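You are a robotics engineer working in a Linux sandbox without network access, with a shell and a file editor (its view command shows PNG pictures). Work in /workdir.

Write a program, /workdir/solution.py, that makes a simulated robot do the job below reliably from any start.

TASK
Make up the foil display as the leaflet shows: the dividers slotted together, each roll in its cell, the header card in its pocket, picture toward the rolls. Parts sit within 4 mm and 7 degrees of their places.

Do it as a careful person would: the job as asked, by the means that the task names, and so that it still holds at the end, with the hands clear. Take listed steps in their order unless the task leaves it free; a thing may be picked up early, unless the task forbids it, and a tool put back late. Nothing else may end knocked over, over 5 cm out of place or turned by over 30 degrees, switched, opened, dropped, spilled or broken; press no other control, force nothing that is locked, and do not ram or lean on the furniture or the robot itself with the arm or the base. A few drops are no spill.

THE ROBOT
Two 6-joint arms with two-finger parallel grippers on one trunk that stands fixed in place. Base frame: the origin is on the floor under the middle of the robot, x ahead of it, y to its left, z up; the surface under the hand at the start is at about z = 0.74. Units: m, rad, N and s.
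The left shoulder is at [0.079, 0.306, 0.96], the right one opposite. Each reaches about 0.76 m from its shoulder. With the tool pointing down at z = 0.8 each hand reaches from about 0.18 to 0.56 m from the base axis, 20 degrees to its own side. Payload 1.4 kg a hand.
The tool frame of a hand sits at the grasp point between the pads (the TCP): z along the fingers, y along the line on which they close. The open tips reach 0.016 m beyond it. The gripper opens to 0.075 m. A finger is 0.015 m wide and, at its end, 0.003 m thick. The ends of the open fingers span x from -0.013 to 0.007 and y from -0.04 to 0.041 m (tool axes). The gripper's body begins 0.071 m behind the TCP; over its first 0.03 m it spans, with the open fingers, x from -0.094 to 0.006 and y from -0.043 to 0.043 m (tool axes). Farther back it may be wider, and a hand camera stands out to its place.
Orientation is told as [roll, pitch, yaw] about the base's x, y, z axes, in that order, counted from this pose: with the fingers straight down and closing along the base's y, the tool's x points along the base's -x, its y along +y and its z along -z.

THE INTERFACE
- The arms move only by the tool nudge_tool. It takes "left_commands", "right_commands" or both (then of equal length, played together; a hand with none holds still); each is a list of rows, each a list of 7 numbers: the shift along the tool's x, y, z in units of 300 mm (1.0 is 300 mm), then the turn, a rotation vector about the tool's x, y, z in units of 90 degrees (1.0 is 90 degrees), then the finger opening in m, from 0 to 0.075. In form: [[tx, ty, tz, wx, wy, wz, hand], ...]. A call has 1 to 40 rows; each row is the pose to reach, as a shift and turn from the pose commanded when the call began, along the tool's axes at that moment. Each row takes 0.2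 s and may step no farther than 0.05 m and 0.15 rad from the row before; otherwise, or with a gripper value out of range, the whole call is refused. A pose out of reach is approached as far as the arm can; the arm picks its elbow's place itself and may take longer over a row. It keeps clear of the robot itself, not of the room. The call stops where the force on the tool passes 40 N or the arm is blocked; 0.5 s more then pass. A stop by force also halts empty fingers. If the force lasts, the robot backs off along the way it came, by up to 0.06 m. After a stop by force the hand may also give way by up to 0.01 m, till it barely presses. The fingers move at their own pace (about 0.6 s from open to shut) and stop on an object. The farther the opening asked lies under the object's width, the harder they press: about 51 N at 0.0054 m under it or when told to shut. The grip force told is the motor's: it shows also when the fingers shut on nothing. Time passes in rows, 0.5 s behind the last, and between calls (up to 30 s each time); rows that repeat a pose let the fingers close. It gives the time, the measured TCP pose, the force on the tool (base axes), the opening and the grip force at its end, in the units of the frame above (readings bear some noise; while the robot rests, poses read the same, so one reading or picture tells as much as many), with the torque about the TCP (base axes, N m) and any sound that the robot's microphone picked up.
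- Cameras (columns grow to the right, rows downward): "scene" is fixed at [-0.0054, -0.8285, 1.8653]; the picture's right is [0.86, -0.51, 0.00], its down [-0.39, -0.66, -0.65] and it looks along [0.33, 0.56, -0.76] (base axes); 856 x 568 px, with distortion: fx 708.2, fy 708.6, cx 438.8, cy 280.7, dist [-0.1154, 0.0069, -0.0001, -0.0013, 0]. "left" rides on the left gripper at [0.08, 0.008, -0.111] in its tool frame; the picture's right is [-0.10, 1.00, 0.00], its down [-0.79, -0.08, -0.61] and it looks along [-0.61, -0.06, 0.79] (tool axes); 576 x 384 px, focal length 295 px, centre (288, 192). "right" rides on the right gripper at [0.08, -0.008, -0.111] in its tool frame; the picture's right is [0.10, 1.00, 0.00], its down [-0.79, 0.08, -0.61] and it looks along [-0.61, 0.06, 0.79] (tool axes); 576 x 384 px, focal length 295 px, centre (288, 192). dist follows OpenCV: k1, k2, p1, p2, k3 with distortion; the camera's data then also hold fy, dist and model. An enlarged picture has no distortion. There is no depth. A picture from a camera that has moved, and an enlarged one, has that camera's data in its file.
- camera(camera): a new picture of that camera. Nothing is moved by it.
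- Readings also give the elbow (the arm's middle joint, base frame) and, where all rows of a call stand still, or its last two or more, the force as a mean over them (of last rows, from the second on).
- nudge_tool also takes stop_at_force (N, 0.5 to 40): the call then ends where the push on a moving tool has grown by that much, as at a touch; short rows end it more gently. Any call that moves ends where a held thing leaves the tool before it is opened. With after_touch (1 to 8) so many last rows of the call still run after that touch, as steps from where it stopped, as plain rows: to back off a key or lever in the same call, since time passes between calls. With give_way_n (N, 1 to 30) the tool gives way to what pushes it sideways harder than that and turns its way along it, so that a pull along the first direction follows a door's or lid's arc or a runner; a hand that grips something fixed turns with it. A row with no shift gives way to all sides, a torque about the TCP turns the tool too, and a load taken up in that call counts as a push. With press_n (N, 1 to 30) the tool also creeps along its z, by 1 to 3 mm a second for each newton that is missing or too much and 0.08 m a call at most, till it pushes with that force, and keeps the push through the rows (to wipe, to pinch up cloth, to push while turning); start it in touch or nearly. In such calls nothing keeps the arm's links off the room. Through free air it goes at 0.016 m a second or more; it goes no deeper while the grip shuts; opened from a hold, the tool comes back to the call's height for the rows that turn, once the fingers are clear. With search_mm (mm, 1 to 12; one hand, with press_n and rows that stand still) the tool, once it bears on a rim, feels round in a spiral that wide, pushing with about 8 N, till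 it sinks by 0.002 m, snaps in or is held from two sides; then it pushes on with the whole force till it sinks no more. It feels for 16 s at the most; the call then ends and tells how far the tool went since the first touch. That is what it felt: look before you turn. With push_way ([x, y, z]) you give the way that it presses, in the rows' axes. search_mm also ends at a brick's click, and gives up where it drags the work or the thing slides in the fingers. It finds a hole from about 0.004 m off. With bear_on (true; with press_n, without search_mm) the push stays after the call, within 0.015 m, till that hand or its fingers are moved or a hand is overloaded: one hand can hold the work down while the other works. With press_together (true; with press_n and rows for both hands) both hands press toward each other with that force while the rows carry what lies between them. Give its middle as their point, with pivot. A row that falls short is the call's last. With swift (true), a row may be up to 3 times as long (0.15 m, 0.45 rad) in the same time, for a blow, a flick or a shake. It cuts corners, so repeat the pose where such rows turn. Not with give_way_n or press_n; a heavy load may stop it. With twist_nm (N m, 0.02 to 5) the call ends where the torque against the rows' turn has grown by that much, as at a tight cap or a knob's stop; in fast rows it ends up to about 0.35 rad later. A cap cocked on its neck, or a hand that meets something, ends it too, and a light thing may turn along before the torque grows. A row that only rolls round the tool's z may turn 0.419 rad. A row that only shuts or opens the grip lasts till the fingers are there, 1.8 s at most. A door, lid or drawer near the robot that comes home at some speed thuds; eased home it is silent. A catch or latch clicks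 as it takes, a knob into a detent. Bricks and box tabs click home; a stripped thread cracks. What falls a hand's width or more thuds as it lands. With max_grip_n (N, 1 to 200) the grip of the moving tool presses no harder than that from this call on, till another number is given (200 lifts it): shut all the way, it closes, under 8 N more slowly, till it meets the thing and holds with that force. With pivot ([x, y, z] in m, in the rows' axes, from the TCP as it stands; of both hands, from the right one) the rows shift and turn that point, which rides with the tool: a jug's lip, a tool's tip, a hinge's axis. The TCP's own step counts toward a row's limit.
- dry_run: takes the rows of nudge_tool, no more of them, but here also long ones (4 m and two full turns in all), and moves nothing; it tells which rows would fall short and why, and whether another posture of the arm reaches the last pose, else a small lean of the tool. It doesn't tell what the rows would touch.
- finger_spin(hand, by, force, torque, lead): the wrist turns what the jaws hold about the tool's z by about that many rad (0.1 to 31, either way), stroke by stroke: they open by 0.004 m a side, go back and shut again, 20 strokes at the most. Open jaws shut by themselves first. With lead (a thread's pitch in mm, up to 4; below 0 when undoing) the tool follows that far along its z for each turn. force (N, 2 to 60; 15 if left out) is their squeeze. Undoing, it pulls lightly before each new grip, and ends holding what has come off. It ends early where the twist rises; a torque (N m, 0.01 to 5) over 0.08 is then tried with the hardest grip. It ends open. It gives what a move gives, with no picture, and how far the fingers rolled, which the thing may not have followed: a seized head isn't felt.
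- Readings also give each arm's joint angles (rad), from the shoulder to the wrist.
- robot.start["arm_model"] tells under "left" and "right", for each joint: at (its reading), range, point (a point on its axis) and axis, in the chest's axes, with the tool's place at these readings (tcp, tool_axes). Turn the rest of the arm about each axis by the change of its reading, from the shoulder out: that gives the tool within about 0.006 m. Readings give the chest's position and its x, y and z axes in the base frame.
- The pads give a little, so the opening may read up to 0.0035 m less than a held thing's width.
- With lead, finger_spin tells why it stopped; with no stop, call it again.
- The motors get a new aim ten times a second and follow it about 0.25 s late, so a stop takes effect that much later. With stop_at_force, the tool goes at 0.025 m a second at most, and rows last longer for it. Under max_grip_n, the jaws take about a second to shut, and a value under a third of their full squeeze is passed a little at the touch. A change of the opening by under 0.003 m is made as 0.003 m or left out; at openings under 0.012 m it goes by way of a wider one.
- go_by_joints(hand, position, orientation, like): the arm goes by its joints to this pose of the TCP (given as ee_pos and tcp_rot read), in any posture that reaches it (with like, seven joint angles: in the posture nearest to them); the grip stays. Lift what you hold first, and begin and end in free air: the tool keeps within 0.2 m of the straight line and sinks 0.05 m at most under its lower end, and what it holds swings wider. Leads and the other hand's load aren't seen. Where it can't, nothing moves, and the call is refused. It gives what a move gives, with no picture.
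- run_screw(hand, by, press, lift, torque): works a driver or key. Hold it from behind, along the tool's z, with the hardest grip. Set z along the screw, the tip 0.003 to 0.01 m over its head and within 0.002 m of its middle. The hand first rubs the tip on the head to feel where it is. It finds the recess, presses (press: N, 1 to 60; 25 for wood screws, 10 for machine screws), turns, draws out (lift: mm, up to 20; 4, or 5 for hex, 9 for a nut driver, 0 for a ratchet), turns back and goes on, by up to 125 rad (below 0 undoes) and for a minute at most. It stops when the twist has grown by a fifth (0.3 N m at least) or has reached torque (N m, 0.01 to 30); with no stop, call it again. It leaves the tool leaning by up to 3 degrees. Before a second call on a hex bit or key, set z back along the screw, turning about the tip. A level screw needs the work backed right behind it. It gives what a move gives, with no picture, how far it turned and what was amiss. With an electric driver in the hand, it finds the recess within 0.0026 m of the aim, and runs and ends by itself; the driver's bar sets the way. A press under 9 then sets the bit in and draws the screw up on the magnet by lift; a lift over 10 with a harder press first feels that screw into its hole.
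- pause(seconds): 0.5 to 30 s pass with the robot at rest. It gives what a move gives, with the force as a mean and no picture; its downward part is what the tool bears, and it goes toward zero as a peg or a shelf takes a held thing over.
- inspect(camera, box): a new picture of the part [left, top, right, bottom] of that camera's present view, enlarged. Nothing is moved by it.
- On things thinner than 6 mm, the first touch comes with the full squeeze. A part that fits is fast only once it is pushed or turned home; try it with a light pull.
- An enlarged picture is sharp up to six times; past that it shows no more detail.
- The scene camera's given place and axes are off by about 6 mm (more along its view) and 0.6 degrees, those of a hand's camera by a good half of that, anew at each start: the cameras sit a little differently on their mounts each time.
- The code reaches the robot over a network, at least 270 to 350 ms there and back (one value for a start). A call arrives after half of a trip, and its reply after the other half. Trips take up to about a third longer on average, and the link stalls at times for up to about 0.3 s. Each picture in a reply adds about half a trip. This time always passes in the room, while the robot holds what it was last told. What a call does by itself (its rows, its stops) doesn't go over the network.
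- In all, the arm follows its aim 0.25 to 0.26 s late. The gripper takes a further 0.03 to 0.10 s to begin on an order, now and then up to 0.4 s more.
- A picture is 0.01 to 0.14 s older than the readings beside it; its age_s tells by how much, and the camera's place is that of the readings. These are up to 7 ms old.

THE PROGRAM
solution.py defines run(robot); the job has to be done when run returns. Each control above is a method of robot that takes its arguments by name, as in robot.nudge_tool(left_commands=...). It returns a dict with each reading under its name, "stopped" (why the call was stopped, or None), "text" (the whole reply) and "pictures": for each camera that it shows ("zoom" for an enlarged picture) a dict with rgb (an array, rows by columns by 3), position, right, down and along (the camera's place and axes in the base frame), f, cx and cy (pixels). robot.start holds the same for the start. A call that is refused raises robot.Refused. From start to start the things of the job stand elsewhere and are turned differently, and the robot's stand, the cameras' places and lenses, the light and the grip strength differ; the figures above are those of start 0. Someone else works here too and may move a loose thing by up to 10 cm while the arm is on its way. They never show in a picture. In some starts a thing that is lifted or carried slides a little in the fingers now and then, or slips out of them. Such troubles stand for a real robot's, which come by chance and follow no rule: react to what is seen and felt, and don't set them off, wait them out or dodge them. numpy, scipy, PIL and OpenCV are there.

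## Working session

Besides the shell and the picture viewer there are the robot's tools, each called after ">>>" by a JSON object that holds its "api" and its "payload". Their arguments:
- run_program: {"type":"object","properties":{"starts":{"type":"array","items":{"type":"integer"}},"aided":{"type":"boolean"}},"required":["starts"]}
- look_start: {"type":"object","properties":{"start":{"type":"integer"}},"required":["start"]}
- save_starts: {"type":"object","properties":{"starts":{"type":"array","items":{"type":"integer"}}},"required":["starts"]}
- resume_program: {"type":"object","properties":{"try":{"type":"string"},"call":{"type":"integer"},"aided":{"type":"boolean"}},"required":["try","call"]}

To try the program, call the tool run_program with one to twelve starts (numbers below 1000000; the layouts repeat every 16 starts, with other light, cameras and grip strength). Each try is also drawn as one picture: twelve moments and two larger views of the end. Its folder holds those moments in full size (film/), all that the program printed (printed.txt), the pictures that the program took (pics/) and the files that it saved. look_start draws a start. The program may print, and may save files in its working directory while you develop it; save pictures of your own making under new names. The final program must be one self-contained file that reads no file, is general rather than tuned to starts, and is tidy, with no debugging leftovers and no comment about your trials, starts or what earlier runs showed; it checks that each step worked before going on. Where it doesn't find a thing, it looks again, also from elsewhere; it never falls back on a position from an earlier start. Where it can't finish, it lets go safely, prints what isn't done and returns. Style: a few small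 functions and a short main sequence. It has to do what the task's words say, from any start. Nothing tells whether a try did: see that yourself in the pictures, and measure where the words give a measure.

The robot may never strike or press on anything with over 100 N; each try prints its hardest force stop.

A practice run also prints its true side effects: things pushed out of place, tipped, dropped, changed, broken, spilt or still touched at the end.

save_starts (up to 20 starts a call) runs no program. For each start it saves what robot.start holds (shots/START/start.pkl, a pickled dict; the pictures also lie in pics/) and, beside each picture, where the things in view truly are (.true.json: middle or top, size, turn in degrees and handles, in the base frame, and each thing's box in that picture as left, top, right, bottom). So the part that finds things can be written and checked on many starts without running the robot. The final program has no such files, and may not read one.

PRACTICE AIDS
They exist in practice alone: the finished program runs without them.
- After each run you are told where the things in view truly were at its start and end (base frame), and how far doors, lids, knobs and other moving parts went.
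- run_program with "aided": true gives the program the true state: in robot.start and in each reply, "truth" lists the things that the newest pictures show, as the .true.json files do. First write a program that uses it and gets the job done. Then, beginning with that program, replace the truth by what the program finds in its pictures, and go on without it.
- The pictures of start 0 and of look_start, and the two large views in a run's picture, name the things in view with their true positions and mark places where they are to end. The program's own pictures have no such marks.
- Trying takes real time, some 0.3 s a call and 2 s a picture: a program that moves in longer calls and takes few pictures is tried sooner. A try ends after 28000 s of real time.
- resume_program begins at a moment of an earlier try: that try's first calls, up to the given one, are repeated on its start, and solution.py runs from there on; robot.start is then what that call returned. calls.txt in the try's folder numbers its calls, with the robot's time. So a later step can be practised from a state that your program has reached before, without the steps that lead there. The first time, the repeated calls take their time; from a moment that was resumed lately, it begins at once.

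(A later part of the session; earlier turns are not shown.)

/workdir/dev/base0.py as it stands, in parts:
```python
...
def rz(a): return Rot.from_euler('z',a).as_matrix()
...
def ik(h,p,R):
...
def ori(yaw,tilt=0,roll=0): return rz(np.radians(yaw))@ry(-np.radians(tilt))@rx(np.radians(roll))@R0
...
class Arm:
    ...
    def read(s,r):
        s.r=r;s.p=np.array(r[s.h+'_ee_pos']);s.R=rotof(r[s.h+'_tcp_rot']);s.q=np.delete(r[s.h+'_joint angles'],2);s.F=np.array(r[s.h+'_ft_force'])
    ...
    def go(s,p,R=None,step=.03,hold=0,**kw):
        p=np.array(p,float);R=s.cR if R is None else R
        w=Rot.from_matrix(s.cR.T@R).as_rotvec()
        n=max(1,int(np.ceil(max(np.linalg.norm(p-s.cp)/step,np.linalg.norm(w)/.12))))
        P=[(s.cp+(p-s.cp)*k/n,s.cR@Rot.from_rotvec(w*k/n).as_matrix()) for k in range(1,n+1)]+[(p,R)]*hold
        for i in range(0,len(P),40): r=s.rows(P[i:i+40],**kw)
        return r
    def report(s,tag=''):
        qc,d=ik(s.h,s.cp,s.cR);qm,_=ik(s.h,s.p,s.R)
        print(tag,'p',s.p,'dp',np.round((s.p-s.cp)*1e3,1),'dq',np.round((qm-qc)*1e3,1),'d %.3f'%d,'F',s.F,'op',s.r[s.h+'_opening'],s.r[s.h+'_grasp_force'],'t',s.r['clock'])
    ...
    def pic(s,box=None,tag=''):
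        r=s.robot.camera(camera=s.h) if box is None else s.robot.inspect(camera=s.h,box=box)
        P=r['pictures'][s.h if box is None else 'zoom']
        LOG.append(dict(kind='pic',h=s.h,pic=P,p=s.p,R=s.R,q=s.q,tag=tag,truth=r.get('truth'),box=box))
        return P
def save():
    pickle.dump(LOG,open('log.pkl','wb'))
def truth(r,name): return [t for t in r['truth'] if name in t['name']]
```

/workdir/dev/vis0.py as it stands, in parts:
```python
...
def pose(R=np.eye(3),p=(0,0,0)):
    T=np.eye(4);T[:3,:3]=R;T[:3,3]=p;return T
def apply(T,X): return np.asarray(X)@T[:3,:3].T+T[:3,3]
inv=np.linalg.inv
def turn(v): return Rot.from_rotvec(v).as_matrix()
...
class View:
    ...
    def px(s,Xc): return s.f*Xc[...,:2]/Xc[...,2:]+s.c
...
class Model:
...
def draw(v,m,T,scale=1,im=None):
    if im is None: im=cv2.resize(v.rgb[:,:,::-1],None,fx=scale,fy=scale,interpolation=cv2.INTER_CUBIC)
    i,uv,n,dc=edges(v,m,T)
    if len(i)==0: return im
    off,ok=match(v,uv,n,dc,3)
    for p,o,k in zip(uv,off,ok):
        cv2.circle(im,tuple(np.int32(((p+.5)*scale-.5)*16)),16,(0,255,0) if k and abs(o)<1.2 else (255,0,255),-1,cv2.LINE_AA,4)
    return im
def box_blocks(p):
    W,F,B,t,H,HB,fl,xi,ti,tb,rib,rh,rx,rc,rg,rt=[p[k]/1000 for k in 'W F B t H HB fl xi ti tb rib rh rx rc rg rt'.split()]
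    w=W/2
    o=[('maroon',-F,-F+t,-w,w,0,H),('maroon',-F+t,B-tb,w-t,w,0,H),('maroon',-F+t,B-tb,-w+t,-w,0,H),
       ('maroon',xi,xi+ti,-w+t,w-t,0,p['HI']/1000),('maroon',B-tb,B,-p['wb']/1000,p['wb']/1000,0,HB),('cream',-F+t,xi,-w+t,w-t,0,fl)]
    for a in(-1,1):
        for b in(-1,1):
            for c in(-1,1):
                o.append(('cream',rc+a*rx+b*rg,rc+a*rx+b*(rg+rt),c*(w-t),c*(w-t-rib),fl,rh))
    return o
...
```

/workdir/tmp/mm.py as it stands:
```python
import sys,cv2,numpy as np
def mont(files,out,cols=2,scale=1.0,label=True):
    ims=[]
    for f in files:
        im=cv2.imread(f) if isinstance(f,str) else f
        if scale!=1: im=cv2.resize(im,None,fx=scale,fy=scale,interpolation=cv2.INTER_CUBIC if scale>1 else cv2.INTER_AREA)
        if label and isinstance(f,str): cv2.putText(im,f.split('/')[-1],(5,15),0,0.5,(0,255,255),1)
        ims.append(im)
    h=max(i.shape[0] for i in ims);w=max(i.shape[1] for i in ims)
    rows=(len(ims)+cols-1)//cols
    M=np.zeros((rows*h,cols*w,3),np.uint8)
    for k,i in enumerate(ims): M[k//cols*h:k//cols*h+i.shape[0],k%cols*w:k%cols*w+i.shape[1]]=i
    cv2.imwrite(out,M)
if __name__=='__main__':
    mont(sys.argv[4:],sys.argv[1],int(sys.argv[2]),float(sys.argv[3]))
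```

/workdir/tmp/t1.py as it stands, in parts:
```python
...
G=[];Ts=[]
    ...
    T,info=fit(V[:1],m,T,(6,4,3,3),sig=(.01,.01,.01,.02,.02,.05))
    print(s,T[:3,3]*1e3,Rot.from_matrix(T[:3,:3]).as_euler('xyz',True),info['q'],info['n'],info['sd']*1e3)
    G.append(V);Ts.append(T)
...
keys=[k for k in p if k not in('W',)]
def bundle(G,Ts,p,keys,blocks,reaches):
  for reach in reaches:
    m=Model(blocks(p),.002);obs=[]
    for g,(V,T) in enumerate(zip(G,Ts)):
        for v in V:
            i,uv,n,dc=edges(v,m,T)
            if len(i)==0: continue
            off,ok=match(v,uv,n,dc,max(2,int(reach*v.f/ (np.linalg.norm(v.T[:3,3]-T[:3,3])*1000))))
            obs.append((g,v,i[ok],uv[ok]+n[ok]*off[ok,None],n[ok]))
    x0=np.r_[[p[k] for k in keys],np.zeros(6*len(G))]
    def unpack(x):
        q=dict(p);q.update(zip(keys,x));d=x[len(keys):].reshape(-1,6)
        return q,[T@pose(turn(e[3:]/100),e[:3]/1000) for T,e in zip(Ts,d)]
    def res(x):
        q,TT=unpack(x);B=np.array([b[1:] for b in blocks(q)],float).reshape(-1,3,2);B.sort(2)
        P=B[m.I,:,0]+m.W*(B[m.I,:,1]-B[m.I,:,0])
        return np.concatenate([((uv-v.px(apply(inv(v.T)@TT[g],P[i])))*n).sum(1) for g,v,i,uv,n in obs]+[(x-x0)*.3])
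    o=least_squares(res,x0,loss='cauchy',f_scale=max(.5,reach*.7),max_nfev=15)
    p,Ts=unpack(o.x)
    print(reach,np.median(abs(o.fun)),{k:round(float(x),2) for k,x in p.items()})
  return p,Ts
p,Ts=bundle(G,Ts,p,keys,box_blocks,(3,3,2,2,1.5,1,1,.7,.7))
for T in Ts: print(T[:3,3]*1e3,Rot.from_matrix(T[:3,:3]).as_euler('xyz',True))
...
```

View /workdir/tmp/a.png

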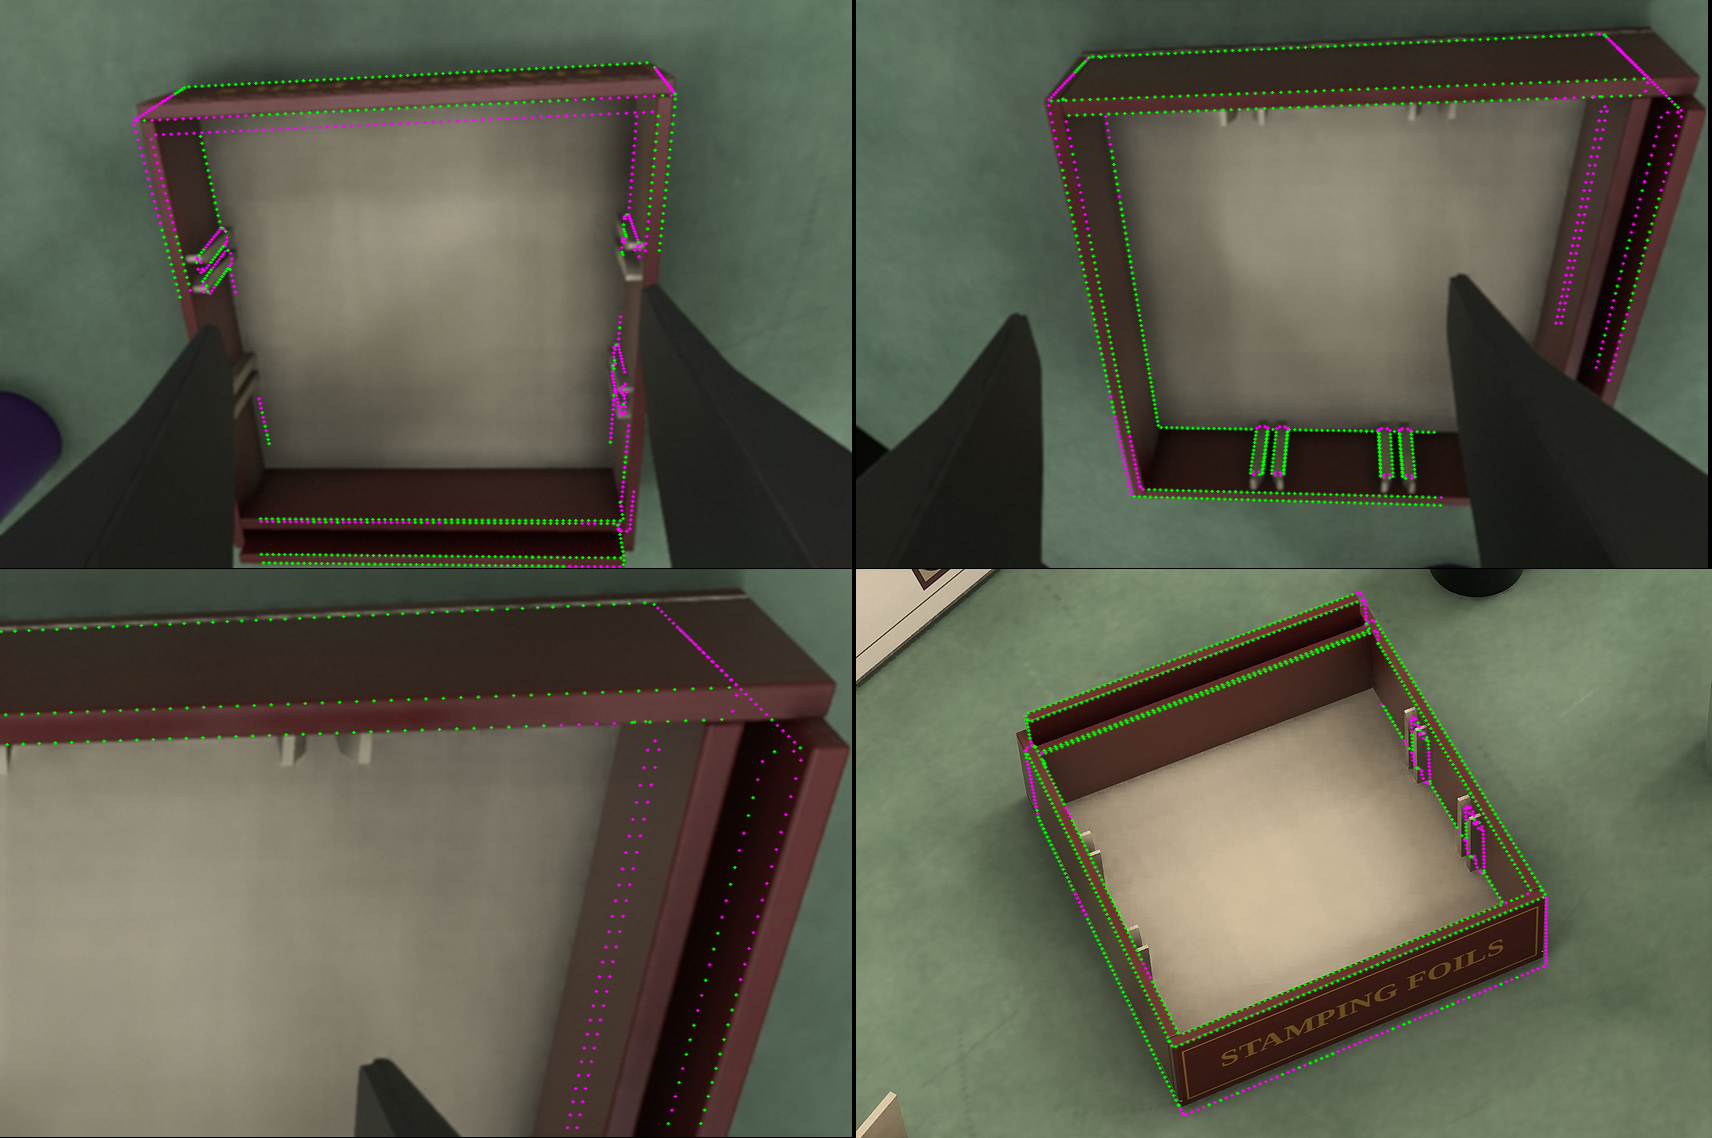

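```bash
cd /workdir; python3 - <<'E'
s=open('dev/vis0.py').read()
s=s.replace("('maroon',-F+t,B-tb,w-t,w,0,H),('maroon',-F+t,B-tb,-w+t,-w,0,H)","('maroon',-F+t,F,w-t,w,0,H),('maroon',-F+t,F,-w+t,-w,0,H)")
open('dev/vis0.py','w').write(s)
E
cat > tmp/t3.py <<'E'
exec(open('tmp/t1.py').read().split("keys=[k")[0].replace('print(s,','(s,'))
src=open('tmp/t1.py').read();exec(src[src.index('def bundle'):src.index('p,Ts=bundle')])
def pts(q):
    F,H,HB,B,xi,fl,wb,t=q;w=66.5
    A=[((138,106),(-F,-w,H)),((675,77),(-F,w,H)),((651,63),(-F,w,0)),((186,86),(-F,-w,0)),((264,470),(xi,-w+t,fl)),((616,468),(xi,w-t,fl)),((633,550),(F,w,H)),((234,545),(F,-w,H)),((240,560),(B,-wb,HB)),((622,565),(B,wb,HB))]
    Bv=[((1047-856,100),(-F,w,H)),((1087-856,55),(-F,w,0)),((1651-856,29),(F,w,0)),((1699-856,77),(F,w,H)),((1135-856,497),(-F,-w,H)),((1158-856,430),(-F+t,-w+t,fl)),((1704-856,109),(B,wb,HB))]
    S=[((313,471),(-F,w,H)),((326,535),(-F,w,0)),((688,324),(-F,-w,H)),((686,387),(-F,-w,0)),((162,164),(F,w,H)),((170,147),(B,wb,HB)),((499,27),(B,-wb,HB)),((518,120),(xi,-w+t,fl)),((513,60),(xi,-w+t,H))]
    return A,Bv,S
def TT(x): return [T@pose(turn(e[3:]/100),e[:3]/1000) for T,e in zip([Ts[0],Ts[1],Ts[3]],x[8:].reshape(3,6))]
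def res(x):
    o=[]
    for L,v,k,T in zip(pts(x[:8]),(G[0][1],G[1][1],G[3][0]),(1.48,1.48,1),TT(x)):
        o.append((v.px(apply(inv(v.T)@T,np.array([l[1] for l in L])/1e3))-np.array([l[0] for l in L])/k).ravel())
    return np.concatenate(o)
o=least_squares(res,np.r_[71,36,44,71,57,3,63,4,np.zeros(18)]);print(o.x[:8],o.fun)
Ts=TT(o.x);G=[G[0],G[1],G[3]]
F,H,HB,B,xi,fl,wb,t=o.x[:8]
p.update(F=F,H=H,HI=H,HB=HB,B=B,xi=xi,fl=fl,wb=wb,t=t,tb=t,ti=t,rc=(xi-F+t)/2,rh=33,rib=4,rg=2,rt=1.5)
keys=[k for k in p if k!='W']
p,Ts=bundle(G,Ts,p,keys,box_blocks,(1.5,1,1,.7,.7))
for T in Ts: print(T[:3,3]*1e3,Rot.from_matrix(T[:3,:3]).as_euler('xyz',True))
m=Model(box_blocks(p),.002)
mont([draw(G[0][1],m,Ts[0],1.48),draw(G[1][1],m,Ts[1],1.48),draw(G[1][5],m,Ts[1],1.48),draw(G[2][0],m,Ts[2])],'tmp/a.png',2)
pickle.dump((p,Ts),open('tmp/boxfit.pkl','wb'))
E
time python3 tmp/t3.py
```

```text
[71.12 36.08 44.34 70.6  61.07  3.27 62.61  2.41] [-0.73 -1.2  -0.21  0.6  -0.23 -0.59  0.58 -0.13  0.2  -0.54 -1.21  0.7  -0.88  0.    1.85  0.81  0.3   0.52  0.59  0.12 -0.21 -0.09 -0.12 -0.69 -0.61  0.42  0.15 -0.22
  0.1   0.67  0.88 -0.38  0.09  0.27  2.14  0.96 -2.16 -0.3  -0.95 -1.17  0.06 -0.19 -0.65  0.7  -0.26 -0.41  0.33  1.11 -0.32 -0.52  1.85 -0.19]
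1.5 0.412418215177206 {'W': 133.0, 'F': 71.91, 'B': 72.34, 't': 3.52, 'H': 34.16, 'HB': 40.24, 'HI': 32.87, 'fl': 2.2, 'xi': 59.22, 'ti': 4.39, 'tb': 3.91, 'wb': 61.97, 'rib': 3.23, 'rh': 31.38, 'rx': 21.52, 'rc': -4.55, 'rg': 1.87, 'rt': 3.19}
1 0.37843532664253515 {'W': 133.0, 'F': 71.8, 'B': 72.32, 't': 3.6, 'H': 33.56, 'HB': 39.69, 'HI': 32.48, 'fl': 1.77, 'xi': 59.06, 'ti': 4.38, 'tb': 3.96, 'wb': 61.85, 'rib': 3.55, 'rh': 31.08, 'rx': 21.49, 'rc': -4.64, 'rg': 1.8, 'rt': 3.55}
1 0.3762352214868095 {'W': 133.0, 'F': 71.7, 'B': 72.19, 't': 3.6, 'H': 33.32, 'HB': 39.62, 'HI': 32.33, 'fl': 1.59, 'xi': 59.02, 'ti': 4.36, 'tb': 3.96, 'wb': 61.87, 'rib': 4.02, 'rh': 31.14, 'rx': 21.47, 'rc': -4.64, 'rg': 1.84, 'rt': 3.44}
0.7 0.36698315311989266 {'W': 133.0, 'F': 71.67, 'B': 72.19, 't': 3.6, 'H': 33.16, 'HB': 39.4, 'HI': 32.17, 'fl': 1.43, 'xi': 58.95, 'ti': 4.39, 'tb': 3.95, 'wb': 61.87, 'rib': 4.13, 'rh': 31.11, 'rx': 21.46, 'rc': -4.63, 'rg': 1.84, 'rt': 3.41}
0.7 0.3511299818212947 {'W': 133.0, 'F': 71.18, 'B': 71.7, 't': 3.59, 'H': 31.97, 'HB': 38.64, 'HI': 31.34, 'fl': 0.44, 'xi': 58.62, 'ti': 4.33, 'tb': 3.92, 'wb': 61.97, 'rib': 4.18, 'rh': 29.81, 'rx': 21.39, 'rc': -4.46, 'rg': 1.83, 'rt': 3.42}
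[448.74   9.31 751.57] [  4.19  -4.93 -34.36]
[451.14   6.36 755.68] [  3.57  -6.03 -33.94]
[527.64  -8.11 738.79] [  0.81  -0.27 -28.59]
real	0m3.050s
user	0m5.269s
sys	0m0.160s
```

View /workdir/tmp/a.png

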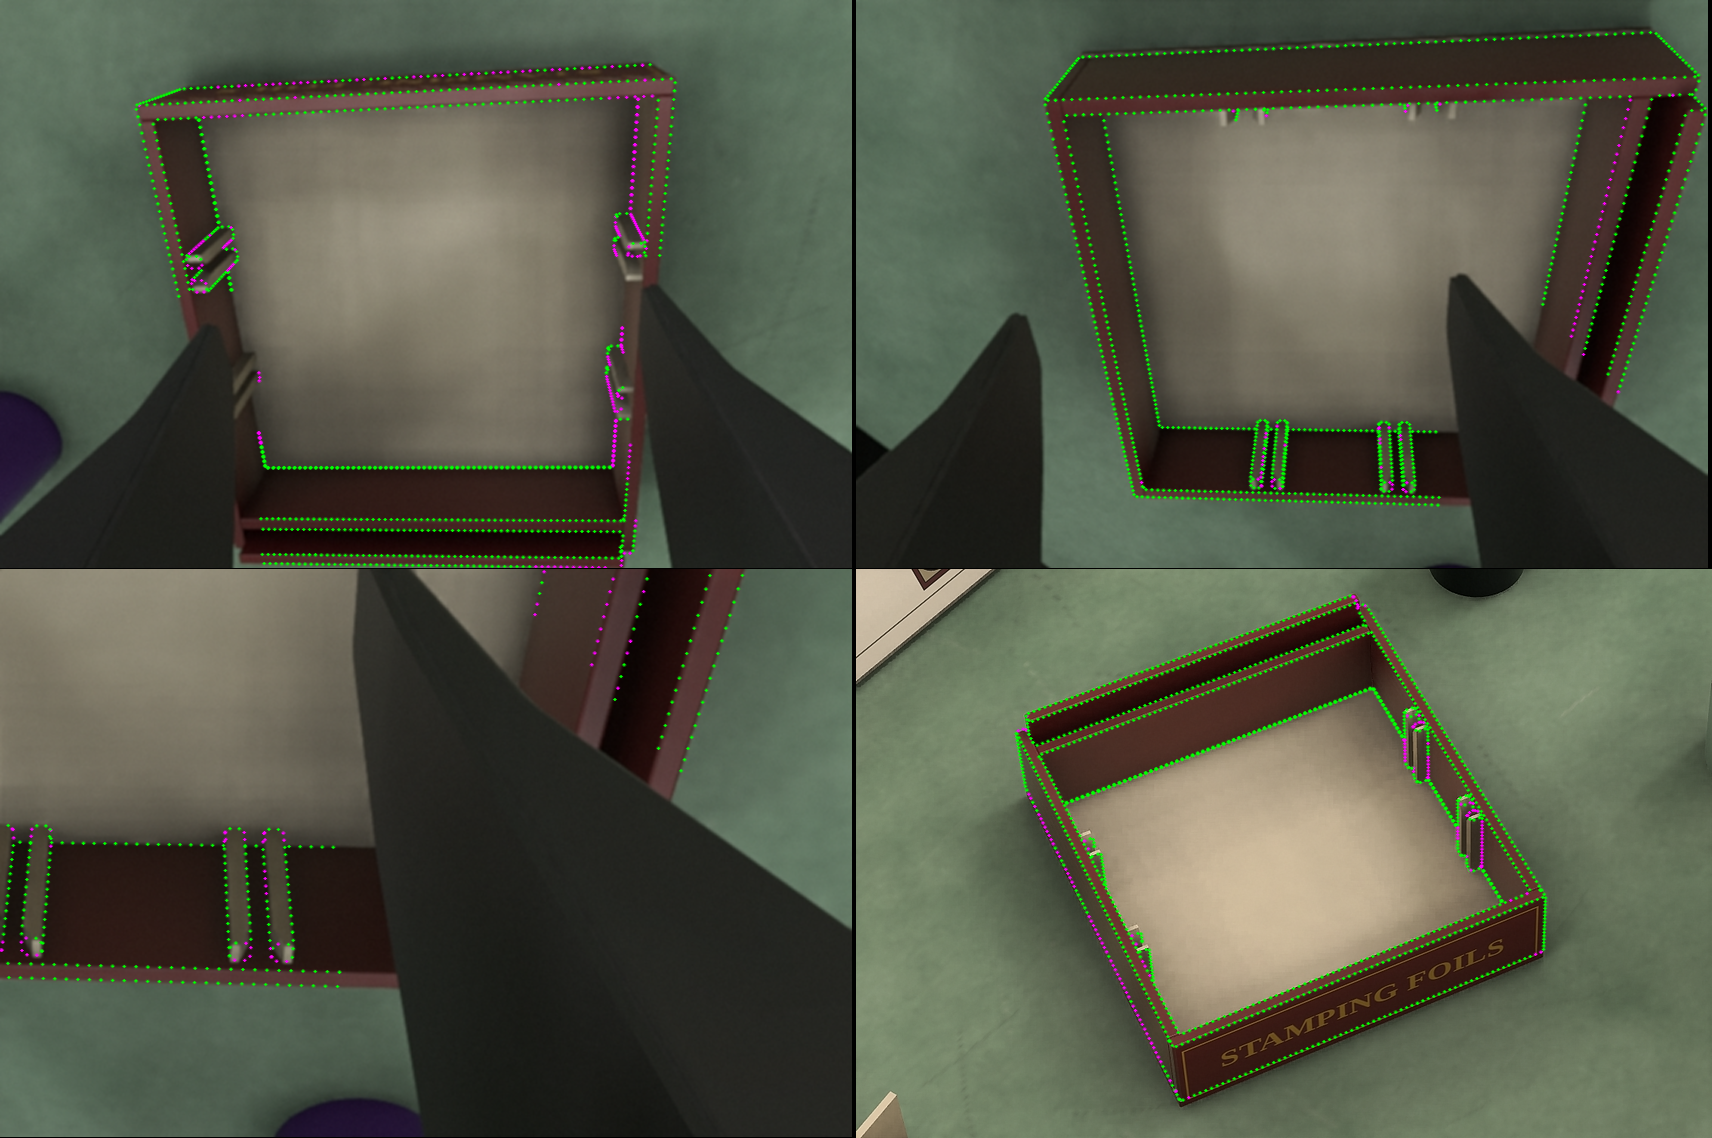

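```bash
cd /workdir; cat >> dev/base0.py <<'E'
LO=np.array([-2.583,-1.536,0.241,-1.536,0.035,-2.059]);HI=np.array([3.019,2.059,3.054,1.536,3.107,2.059])
def feasible(h,p,R,m=.08):
    q,d=ik(h,np.array(p),R)
    return d<.505 and np.all(q>LO+m) and np.all(q<HI-m)
def campose(h,p,R):
    s=1 if h=='left' else -1
    return p+R@[.08,.008*s,-.111],R@np.array([[-.10*s,.995,0],[-.79,-.08*s,-.61],[-.61,-.06*s,.79]]).T
def zoombox(h,p,R,X,margin=25):
    c,C=campose(h,p,R);Y=(X-c)@C;uv=294.9*Y[:,:2]/Y[:,2:]+[288,192]
    lo=np.maximum(uv.min(0)-margin,0);hi=np.minimum(uv.max(0)+margin,[576,384])
    return [int(x) for x in np.r_[lo,hi]]
E
cat > dev/e3.py <<'E'
def run(robot):
    rng=np.random.default_rng(1)
    t=truth(robot.start,'box')[0];b=np.array(t['centre']);th=t['yaw']+90
    X=np.array([b+rz(np.radians(th))@[x,y,z] for x in(-.071,.071) for y in(-.067,.067) for z in(-.02,.02)])
    A={h:Arm(robot,h) for h in('left','right')}
    for h,s in(('left',1),('right',-1)):
        L=A[h];L.open=.003;home=(np.array([.28,.3*s,.96]),ori(0))
        O=A['right' if s>0 else 'left'];O.go([.28,-.33*s,.96],ori(0))
        L.go([.3,.15*s,.95],ori(0,10))
        n=0
        while n<14:
            yaw=rng.uniform(-120,10)*s;R=ori(yaw,rng.uniform(-15,25),rng.uniform(-5,5))
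            z=rng.uniform(.84,.9);c,C=campose(h,np.zeros(3),R);d=C@[0,-.27,1];p=b-d*((z+c[2]-b[2])/-d[2])-c
            w=Rot.from_matrix(L.cR.T@R).as_rotvec()
            if not all(feasible(h,L.cp+(p-L.cp)*k,L.cR@Rot.from_rotvec(w*k).as_matrix()) for k in(.25,.5,.75,1)): continue
            n+=1
            L.go(p,R,hold=1);L.report();L.pic(zoombox(h,L.p,L.R,X),'big')
            if n in(5,10):
                for k in range(10):
                    L.go(p+rng.normal(0,.002,3),Rot.from_rotvec(rng.normal(0,.015,3)).as_matrix()@R);L.pic(zoombox(h,L.p,L.R,X),'small')
        L.go([.3,.15*s,.95],ori(0,10))
    save()
E
cat dev/base0.py dev/e3.py > solution.py
```

```text
(no output)
```

>>> {"api": "run_program", "payload": {"starts": [8,7,22], "aided": true}}

```text
start 8: the program ran to its end; ended at 164 s after 142 calls; force stops 0; side effects: none; picture: runs/006_start8/film.png
truly, at the start (base frame, m): display box middle [0.451, -0.009, 0.762], turned -104.0 degrees; slotted divider middle [0.281, 0.243, 0.766], turned -93.0 degrees; slotted divider middle [0.326, 0.24, 0.766], turned -93.0 degrees; slotted divider middle [0.371, 0.238, 0.766], turned -93.0 degrees; slotted divider middle [0.416, 0.235, 0.766], turned -93.0 degrees; header card middle [0.458, 0.232, 0.821], turned -93.0 degrees; gold foil roll middle [0.461, -0.341, 0.772], turned -80.0 degrees; silver foil roll middle [0.371, -0.135, 0.772], turned -93.0 degrees; orange foil roll middle [0.541, -0.222, 0.772], turned -111.0 degrees; red foil roll middle [0.34, -0.306, 0.772], turned -107.0 degrees; pink foil roll middle [0.548, -0.145, 0.772], turned -95.0 degrees; purple foil roll middle [0.473, -0.278, 0.772], turned -90.0 degrees; blue foil roll middle [0.296,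 -0.196, 0.772], turned -102.0 degrees; green foil roll middle [0.539, -0.323, 0.772], turned -118.0 degrees; black foil roll middle [0.426, -0.164, 0.772], turned -85.0 degrees; slotted rest middle [0.371, 0.238, 0.749], turned -93.0 degrees
truly, at the end (base frame, m): display box middle [0.451, -0.009, 0.762], turned -104.0 degrees; slotted divider middle [0.281, 0.243, 0.766], turned -93.0 degrees; slotted divider middle [0.326, 0.24, 0.766], turned -93.0 degrees; slotted divider middle [0.371, 0.238, 0.766], turned -93.0 degrees; slotted divider middle [0.416, 0.235, 0.766], turned -93.0 degrees; header card middle [0.458, 0.232, 0.821], turned -93.0 degrees; gold foil roll middle [0.461, -0.341, 0.772], turned -80.0 degrees; silver foil roll middle [0.371, -0.135, 0.772], turned -93.0 degrees; orange foil roll middle [0.541, -0.222, 0.772], turned -111.0 degrees; red foil roll middle [0.34, -0.306, 0.772], turned -107.0 degrees; pink foil roll middle [0.548, -0.145, 0.772], turned -95.0 degrees; purple foil roll middle [0.473, -0.278, 0.772], turned -90.0 degrees; blue foil roll middle [0.296, -0.196, 0.772], turned -102.0 degrees; green foil roll middle [0.539, -0.323, 0.772], turned -118.0 degrees; black foil roll middle [0.426, -0.164, 0.772], turned -85.0 degrees; slotted rest middle [0.371, 0.238, 0.749], turned -93.0 degrees
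dq [ 0.8  7.8 -4.  12.2  8.1 13.3] d 0.397 F [ 1.9 -1.6 -0.2] op 0.0035 0.1 t 49.2
 p [0.4042 0.0265 0.8776] dp [ 1.2 -1.9  1.5] dq [ -0.9  -2.1  -1.5  -6.   -9.9 -10.7] d 0.410 F [-1.2  3.3 -0.1] op 0.0035 0.1 t 65.2
 p [0.4532 0.0175 0.8456] dp [ 1.9 -0.1  1.1] dq [-0.5 -2.9  1.1 -8.7  7.  15.1] d 0.471 F [-3.2  1.6  0.1] op 0.0035 0.0 t 68.1
 p [ 0.3983 -0.0022  0.8965] dp [ 1.1 -2.4  0.2] dq [ -0.2   5.2  -9.6  -2.5 -10.4 -15.6] d 0.468 F [-2.3  1.7 -0.1] op 0.0035 0.0 t 71.5
 p [0.4641 0.0369 0.8778] dp [ 0.7 -0.1  1.4] dq [ 2.3 -4.2  2.4 -6.5  9.8 17.2] d 0.479 F [-4.1  1.4 -0.3] op 0.0035 0.1 t 75.8
 p [ 0.4584 -0.0128  0.8516] dp [2.3 0.3 2.2] dq [-0.9 -3.4 -2.1 -7.2  6.1 14.8] d 0.501 F [-4.3 -3.8 -0.6] op 0.0042 0.1 t 89.1
 p [ 0.4577 -0.0435  0.843 ] dp [-1.3 -4.2 -2.6] dq [-0.6  6.5 -2.7 11.6 15.5 12.6] d 0.454 F [ 2.6  1.9 -0.7] op 0.0042 0.0 t 91.1
 p [ 0.4259 -0.0028  0.849 ] dp [1.5 1.3 1.1] dq [ -1.4  -2.4   0.4  -9.1  -6.9 -14.1] d 0.459 F [1.5 1.  0.2] op 0.0042 0.0 t 96.1
 p [ 0.4689 -0.0464  0.849 ] dp [ 2.5 -0.4  2. ] dq [  0.3  -6.5   3.2 -11.1  10.8  12.4] d 0.474 F [-4.3 -2.2 -0.5] op 0.0042 0.1 t 101.0
 p [ 0.4501 -0.0295  0.876 ] dp [ 0.1  2.9 -1.9] dq [ -0.5   0.8   4.3 -10.5 -15.6 -12.5] d 0.475 F [-1.5 -1.  -1. ] op 0.0042 0.0 t 103.0
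 p [ 0.4384 -0.0273  0.8742] dp [0.6 2.1 1.7] dq [ 1.8 -4.1 -0.1 -5.  -4.8 -7.3] d 0.488 F [-2.5 -1.2  0.1] op 0.0042 0.0 t 120.8
 p [ 0.4496 -0.0778  0.893 ] dp [-0.7 -2.4 -1.8] dq [ 1.1  5.5 -2.7  6.6 14.8 15.4] d 0.448 F [3.9 1.4 0.8] op 0.0042 0.1 t 123.5
 p [ 0.4481 -0.0208  0.8437] dp [1.9 1.3 1.5] dq [ -2.7  -3.2  -0.3  -6.4  -9.9 -11.9] d 0.474 F [-3.1 -2.7 -0.5] op 0.0042 0.0 t 125.7
 p [ 0.4187 -0.0017  0.8633] dp [ 0.8  1.6 -3.2] dq [  0.3   9.9  -4.8  -6.7  -5.8 -12. ] d 0.475 F [ 1.5  1.3 -0.8] op 0.0042 0.1 t 129.4
 p [ 0.4332 -0.0432  0.8795] dp [ 1.1  0.3 -1. ] dq [ 1.7  3.6 -1.7 -5.  10.9 15.9] d 0.460 F [ 3.4  2.  -0.4] op 0.0042 0.0 t 132.8
 p [ 0.4275 -0.0585  0.872 ] dp [-0.2 -3.  -1.7] dq [  0.7   9.3  -9.7  17.2  13.9 -10.1] d 0.428 F [ 3.8  1.4 -0.6] op 0.0042 0.0 t 149.2
 p [ 0.4554 -0.0198  0.8498] dp [0.6 1.8 1.9] dq [ -1.8  -4.3  -0.6  -6.3 -10.   14.4] d 0.489 F [-3.9 -3.4 -1. ] op 0.0042 0.0 t 152.1
 p [ 0.4148 -0.0263  0.893 ] dp [-0.4  1.  -2. ] dq [  1.1   8.2  -5.9   2.2  -7.  -14. ] d 0.476 F [ 3.7  2.4 -0.4] op 0.0042 0.0 t 155.7
 p [ 0.4556 -0.0475  0.8642] dp [ 1.  -0.7  2.5] dq [ 1.8 -1.4 -7.4  5.1 13.  13.4] d 0.457 F [-1.5 -0.7  0.9] op 0.0042 0.0 t 159.3

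start 7: the program ran to its end; ended at 161 s after 142 calls; force stops 0; side effects: none; picture: runs/006_start7/film.png
truly, at the start (base frame, m): display box middle [0.469, 0.037, 0.762], turned -106.0 degrees; slotted divider middle [0.434, 0.282, 0.766], turned -64.0 degrees; slotted divider middle [0.475, 0.301, 0.766], turned -64.0 degrees; slotted divider middle [0.515, 0.321, 0.766], turned -64.0 degrees; slotted divider middle [0.556, 0.341, 0.766], turned -64.0 degrees; header card middle [0.594, 0.36, 0.821], turned -64.0 degrees; gold foil roll middle [0.508, -0.239, 0.772], turned -90.0 degrees; silver foil roll middle [0.33, -0.119, 0.772], turned -98.0 degrees; orange foil roll middle [0.594, -0.192, 0.772], turned -63.0 degrees; red foil roll middle [0.32, -0.196, 0.772], turned -71.0 degrees; pink foil roll middle [0.604, -0.124, 0.772], turned -79.0 degrees; purple foil roll middle [0.486, -0.166, 0.772], turned -93.0 degrees; blue foil roll middle [0.391, -0.126, 0.772], turned -90.0 degrees; green foil roll middle [0.45, -0.271, 0.772], turned -96.0 degrees; black foil roll middle [0.485, -0.102, 0.772], turned -109.0 degrees; slotted rest middle [0.515, 0.321, 0.749], turned -64.0 degrees
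truly, at the end (base frame, m): display box middle [0.469, 0.037, 0.762], turned -106.0 degrees; slotted divider middle [0.434, 0.282, 0.766], turned -64.0 degrees; slotted divider middle [0.475, 0.301, 0.766], turned -64.0 degrees; slotted divider middle [0.515, 0.321, 0.766], turned -64.0 degrees; slotted divider middle [0.556, 0.341, 0.766], turned -64.0 degrees; header card middle [0.594, 0.36, 0.821], turned -64.0 degrees; gold foil roll middle [0.508, -0.239, 0.772], turned -90.0 degrees; silver foil roll middle [0.33, -0.119, 0.772], turned -98.0 degrees; orange foil roll middle [0.594, -0.192, 0.772], turned -63.0 degrees; red foil roll middle [0.32, -0.196, 0.772], turned -71.0 degrees; pink foil roll middle [0.604, -0.124, 0.772], turned -79.0 degrees; purple foil roll middle [0.486, -0.166, 0.772], turned -93.0 degrees; blue foil roll middle [0.391, -0.126, 0.772], turned -90.0 degrees; green foil roll middle [0.45, -0.271, 0.772], turned -96.0 degrees; black foil roll middle [0.485, -0.102, 0.772], turned -109.0 degrees; slotted rest middle [0.515, 0.321, 0.749], turned -64.0 degrees
p [ 0.8 -1.   1.9] dq [ -2.6  -3.2  -2.4  -3.  -10.8 -11.6] d 0.451 F [-2.9  1.7 -0.4] op 0.0031 0.0 t 47.8
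 p [0.4753 0.0729 0.889 ] dp [ 1.4 -0.5  1.5] dq [  2.   -7.9   8.7 -14.5   9.6  17. ] d 0.493 F [-3.9  2.  -0.2] op 0.0031 0.0 t 67.9
 p [0.4185 0.0755 0.874 ] dp [-2.5  1.1 -2.1] dq [ -1.9   4.5  -0.5  10.8 -11.5 -15.4] d 0.399 F [0.8 0.4 0.1] op 0.0031 0.0 t 71.0
 p [0.4721 0.0639 0.8458] dp [2.8 0.3 1.3] dq [  0.3  -4.3   2.8 -12.8  12.3  14.2] d 0.464 F [-3.4  1.8  0.1] op 0.0031 0.1 t 74.0
 p [0.4445 0.0296 0.8744] dp [ 0.5 -0.7  2.6] dq [ -1.1 -12.1  11.4 -12.1  -8.7 -17.4] d 0.494 F [-3.6  4.  -0.9] op 0.0031 0.0 t 78.1
 p [0.4216 0.0111 0.898 ] dp [ 1.6 -0.1  1.7] dq [-1.2 -8.2  8.  -9.9  6.1 10.7] d 0.479 F [-2.1 -2.  -1.2] op 0.0023 0.1 t 87.9
 p [0.4786 0.0072 0.8475] dp [1.6 0.5 1.9] dq [  1.3  -9.5  11.2 -17.    7.9  17.4] d 0.492 F [-3.1 -2.2 -1. ] op 0.0023 0.1 t 92.4
 p [0.4435 0.0425 0.8492] dp [1.1 0.6 1.3] dq [ -2.5 -13.7  21.7 -21.9  -8.7 -15.8] d 0.502 F [-3.8 -3.6 -0.6] op 0.0023 0.0 t 97.5
 p [0.4452 0.0304 0.8467] dp [-1.7 -3.1 -3.1] dq [-0.4  2.3  7.2  6.1  8.5  9.9] d 0.499 F [-0.4  0.  -1.2] op 0.0023 0.1 t 99.5
 p [ 0.4372 -0.0014  0.8605] dp [-2.1 -1.5 -2.6] dq [ 1.4  8.3 -6.  13.3  7.8 18.5] d 0.449 F [ 3.   2.8 -1.2] op 0.0023 0.1 t 103.0
 p [ 0.4645 -0.0005  0.8587] dp [1.6 0.7 2.3] dq [ 1.4 -6.   2.7 -9.1  9.2 14.5] d 0.480 F [-4.3 -2.  -0.7] op 0.0023 0.1 t 121.0
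 p [ 0.4732 -0.0398  0.8757] dp [ 0.7 -1.4 -3.1] dq [-0.4  2.2  7.4 -9.6  9.6 10.7] d 0.479 F [ 1.7  1.7 -0.5] op 0.0023 0.0 t 123.0
 p [0.4576 0.0063 0.8626] dp [-3.5  0.8  3.3] dq [  2.1 -19.4  22.7  -5.2 -11.8 -10. ] d 0.488 F [-3.2 -3.  -0.2] op 0.0023 0.2 t 125.1
 p [0.4638 0.0225 0.8475] dp [-0.4  1.9  2. ] dq [ 1.5 -7.   5.5 -7.5 -4.2 11.1] d 0.498 F [-4.  -4.2 -0.2] op 0.0023 0.1 t 127.4
 p [ 0.4844 -0.0571  0.8896] dp [ 1.9  0.1 -2.5] dq [ 1.9  8.2 -5.8 -5.9 11.5 13.4] d 0.483 F [4.4 1.5 0.3] op 0.0023 0.1 t 129.7
 p [ 0.4445 -0.0026  0.8578] dp [-1.6 -0.5  1.9] dq [ -1.8  -1.6  -6.   15.6 -12.2 -15.1] d 0.447 F [ 0.1 -0.5  0.9] op 0.0023 0.1 t 148.2
 p [0.3974 0.0471 0.8892] dp [1.  2.1 1.7] dq [ -1.7  -0.6  -5.6  -5.4 -11.9 -16.2] d 0.477 F [-3.  -3.1 -1.5] op 0.0023 0.1 t 151.7
 p [ 0.4591 -0.0089  0.8838] dp [3.  1.3 2.2] dq [ -1.9   2.6 -12.5  -3.    1.8  13.6] d 0.484 F [-3.2 -2.2 -0.3] op 0.0023 0.1 t 155.7
 p [ 0.437  -0.0079  0.862 ] dp [-2.3 -0.6 -2.5] dq [  1.6  12.5 -14.4  22.2  -4.9 -15.9] d 0.444 F [2.7 2.3 0.2] op 0.0023 0.1 t 158.0

start 22: the program ran to its end; ended at 157 s after 142 calls; force stops 0; side effects: none; picture: runs/006_start22/film.png
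truly, at the start (base frame, m): display box middle [0.436, 0.02, 0.762], turned -124.0 degrees; slotted divider middle [0.391, 0.29, 0.766], turned -93.0 degrees; slotted divider middle [0.436, 0.287, 0.766], turned -93.0 degrees; slotted divider middle [0.481, 0.285, 0.766], turned -93.0 degrees; slotted divider middle [0.526, 0.282, 0.766], turned -93.0 degrees; header card middle [0.568, 0.28, 0.821], turned -93.0 degrees; gold foil roll middle [0.455, -0.321, 0.772], turned -66.0 degrees; silver foil roll middle [0.292, -0.115, 0.772], turned -105.0 degrees; orange foil roll middle [0.55, -0.245, 0.772], turned -89.0 degrees; red foil roll middle [0.302, -0.19, 0.772], turned -59.0 degrees; pink foil roll middle [0.571, -0.179, 0.772], turned -100.0 degrees; purple foil roll middle [0.385, -0.136, 0.772], turned -68.0 degrees; blue foil roll middle [0.35, -0.255, 0.772], turned -79.0 degrees; green foil roll middle [0.567, -0.316, 0.772], turned -102.0 degrees; black foil roll middle [0.481, -0.184, 0.772], turned -116.0 degrees; slotted rest middle [0.481, 0.285, 0.749], turned -93.0 degrees
truly, at the end (base frame, m): display box middle [0.436, 0.02, 0.762], turned -124.0 degrees; slotted divider middle [0.391, 0.29, 0.766], turned -93.0 degrees; slotted divider middle [0.436, 0.287, 0.766], turned -93.0 degrees; slotted divider middle [0.481, 0.285, 0.766], turned -93.0 degrees; slotted divider middle [0.526, 0.282, 0.766], turned -93.0 degrees; header card middle [0.568, 0.28, 0.821], turned -93.0 degrees; gold foil roll middle [0.455, -0.321, 0.772], turned -66.0 degrees; silver foil roll middle [0.292, -0.115, 0.772], turned -105.0 degrees; orange foil roll middle [0.55, -0.245, 0.772], turned -89.0 degrees; red foil roll middle [0.302, -0.19, 0.772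], turned -59.0 degrees; pink foil roll middle [0.571, -0.179, 0.772], turned -100.0 degrees; purple foil roll middle [0.385, -0.136, 0.772], turned -68.0 degrees; blue foil roll middle [0.35, -0.255, 0.772], turned -79.0 degrees; green foil roll middle [0.567, -0.316, 0.772], turned -102.0 degrees; black foil roll middle [0.481, -0.184, 0.772], turned -116.0 degrees; slotted rest middle [0.481, 0.285, 0.749], turned -93.0 degrees
[ 1.3 -3.2  0.1] dq [  0.7  -8.1  12.2 -23.8  -6.6  16.9] d 0.480 F [-3.5  1.7 -0.5] op 0.0036 0.0 t 48.0
 p [0.4271 0.0499 0.8607] dp [-3.3  1.6 -2.2] dq [ 4.5 -0.1  9.3  4.8  6.9 -6.8] d 0.455 F [ 3.  -2.1  0.3] op 0.0036 0.1 t 65.4
 p [0.4307 0.0517 0.8512] dp [-2.8  1.7 -1.4] dq [ 4.1  4.8 -3.3 13.2 12.9 16.5] d 0.440 F [ 3.1 -2.4 -0.6] op 0.0036 0.0 t 67.3
 p [0.4262 0.0892 0.8869] dp [-4.4 -0.7 -1.5] dq [11.9  0.2  4.1  6.  16.6 20.3] d 0.419 F [ 3.  -2.  -0.9] op 0.0036 0.1 t 69.2
 p [0.437  0.0169 0.8486] dp [ 1.5 -4.6  0.9] dq [  2.2 -10.7  13.  -23.1 -12.5 -12.1] d 0.505 F [-3.8  2.6 -0.3] op 0.0036 0.1 t 71.6
 p [ 0.4377 -0.0167  0.8874] dp [ 1.9 -0.2 -0.1] dq [ -1.1  -2.9   6.  -12.7   7.7  15.2] d 0.486 F [-2.6 -1.8 -1.2] op 0.0036 0.1 t 83.1
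 p [ 0.3922 -0.0249  0.8742] dp [-2.7  0.3 -1.9] dq [  1.9   7.8  -6.3  13.1 -10.1 -13.3] d 0.407 F [2.5 1.2 0. ] op 0.0036 0.1 t 86.2
 p [ 0.4306 -0.004   0.8461] dp [1.8 1.7 1.6] dq [ 2.3  2.  -9.1 -1.5  8.6 16.9] d 0.445 F [-0.7 -0.4  0. ] op 0.0036 0.1 t 88.9
 p [0.4113 0.0165 0.8729] dp [1.3 0.5 1.1] dq [ -0.9  -5.9   6.1 -11.4  -2.8 -14. ] d 0.480 F [-3.8 -3.3 -0.1] op 0.0036 0.1 t 93.0
 p [ 0.3869 -0.0081  0.894 ] dp [-0.1 -2.3 -2.3] dq [-1.5  6.2 -1.7  7.7  9.4 12.2] d 0.446 F [2.6 1.8 0.3] op 0.0036 0.1 t 95.2
 p [ 0.437  -0.006   0.8705] dp [ 1.7 -0.6  0.6] dq [-0.5 -1.8  1.5 -5.7  9.7  9.6] d 0.494 F [-3.9 -4.  -0.4] op 0.0036 0.1 t 113.5
 p [ 0.4349 -0.0106  0.8666] dp [ 1.3 -2.8 -0.9] dq [ -1.5  -2.7   8.6  -3.8  11.1 -10.9] d 0.496 F [-1.3 -1.1 -0.7] op 0.0036 0.1 t 115.8
 p [0.4203 0.0169 0.8443] dp [-1.9 -1.2  1.2] dq [ -0.7  -6.9   8.3   3.2  -8.5 -14.4] d 0.489 F [-2.4 -1.9  0.5] op 0.0036 0.1 t 118.3
 p [ 0.435  -0.0027  0.8514] dp [ 1.  -0.1 -3.2] dq [ 0.1  9.1 -3.2 -5.9  7.  16.5] d 0.469 F [3.1 2.6 0. ] op 0.0036 0.0 t 121.6
 p [0.4227 0.0017 0.8726] dp [-0.1  2.1  0.1] dq [  1.7 -11.2  19.2 -19.5  -8.4 -12.4] d 0.494 F [-2.5 -1.4 -0.1] op 0.0036 0.0 t 124.2
 p [0.4119 0.0177 0.8413] dp [-2.3 -0.4 -1.7] dq [  1.    7.1  -6.7  11.1  -6.3 -13.8] d 0.452 F [ 2.8  2.  -0.3] op 0.0036 0.0 t 142.9
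 p [0.4304 0.0034 0.8644] dp [1.3 1.2 0.9] dq [ 2.1 -2.   0.5 -8.9  9.5 17.2] d 0.489 F [-3.1 -3.1 -0.4] op 0.0036 0.1 t 147.0
 p [ 0.4122 -0.0296  0.8707] dp [-0.5 -3.1 -3. ] dq [ -0.3   7.8  -2.1  10.2   9.  -12.7] d 0.432 F [ 3.6  2.  -0.1] op 0.0036 0.0 t 149.3
 p [0.4408 0.0096 0.849 ] dp [1.  2.2 1.1] dq [ -1.6  -4.8   3.6 -12.6  -9.2  12.9] d 0.495 F [-3.  -3.7 -0.3] op 0.0036 0.0 t 152.1
```

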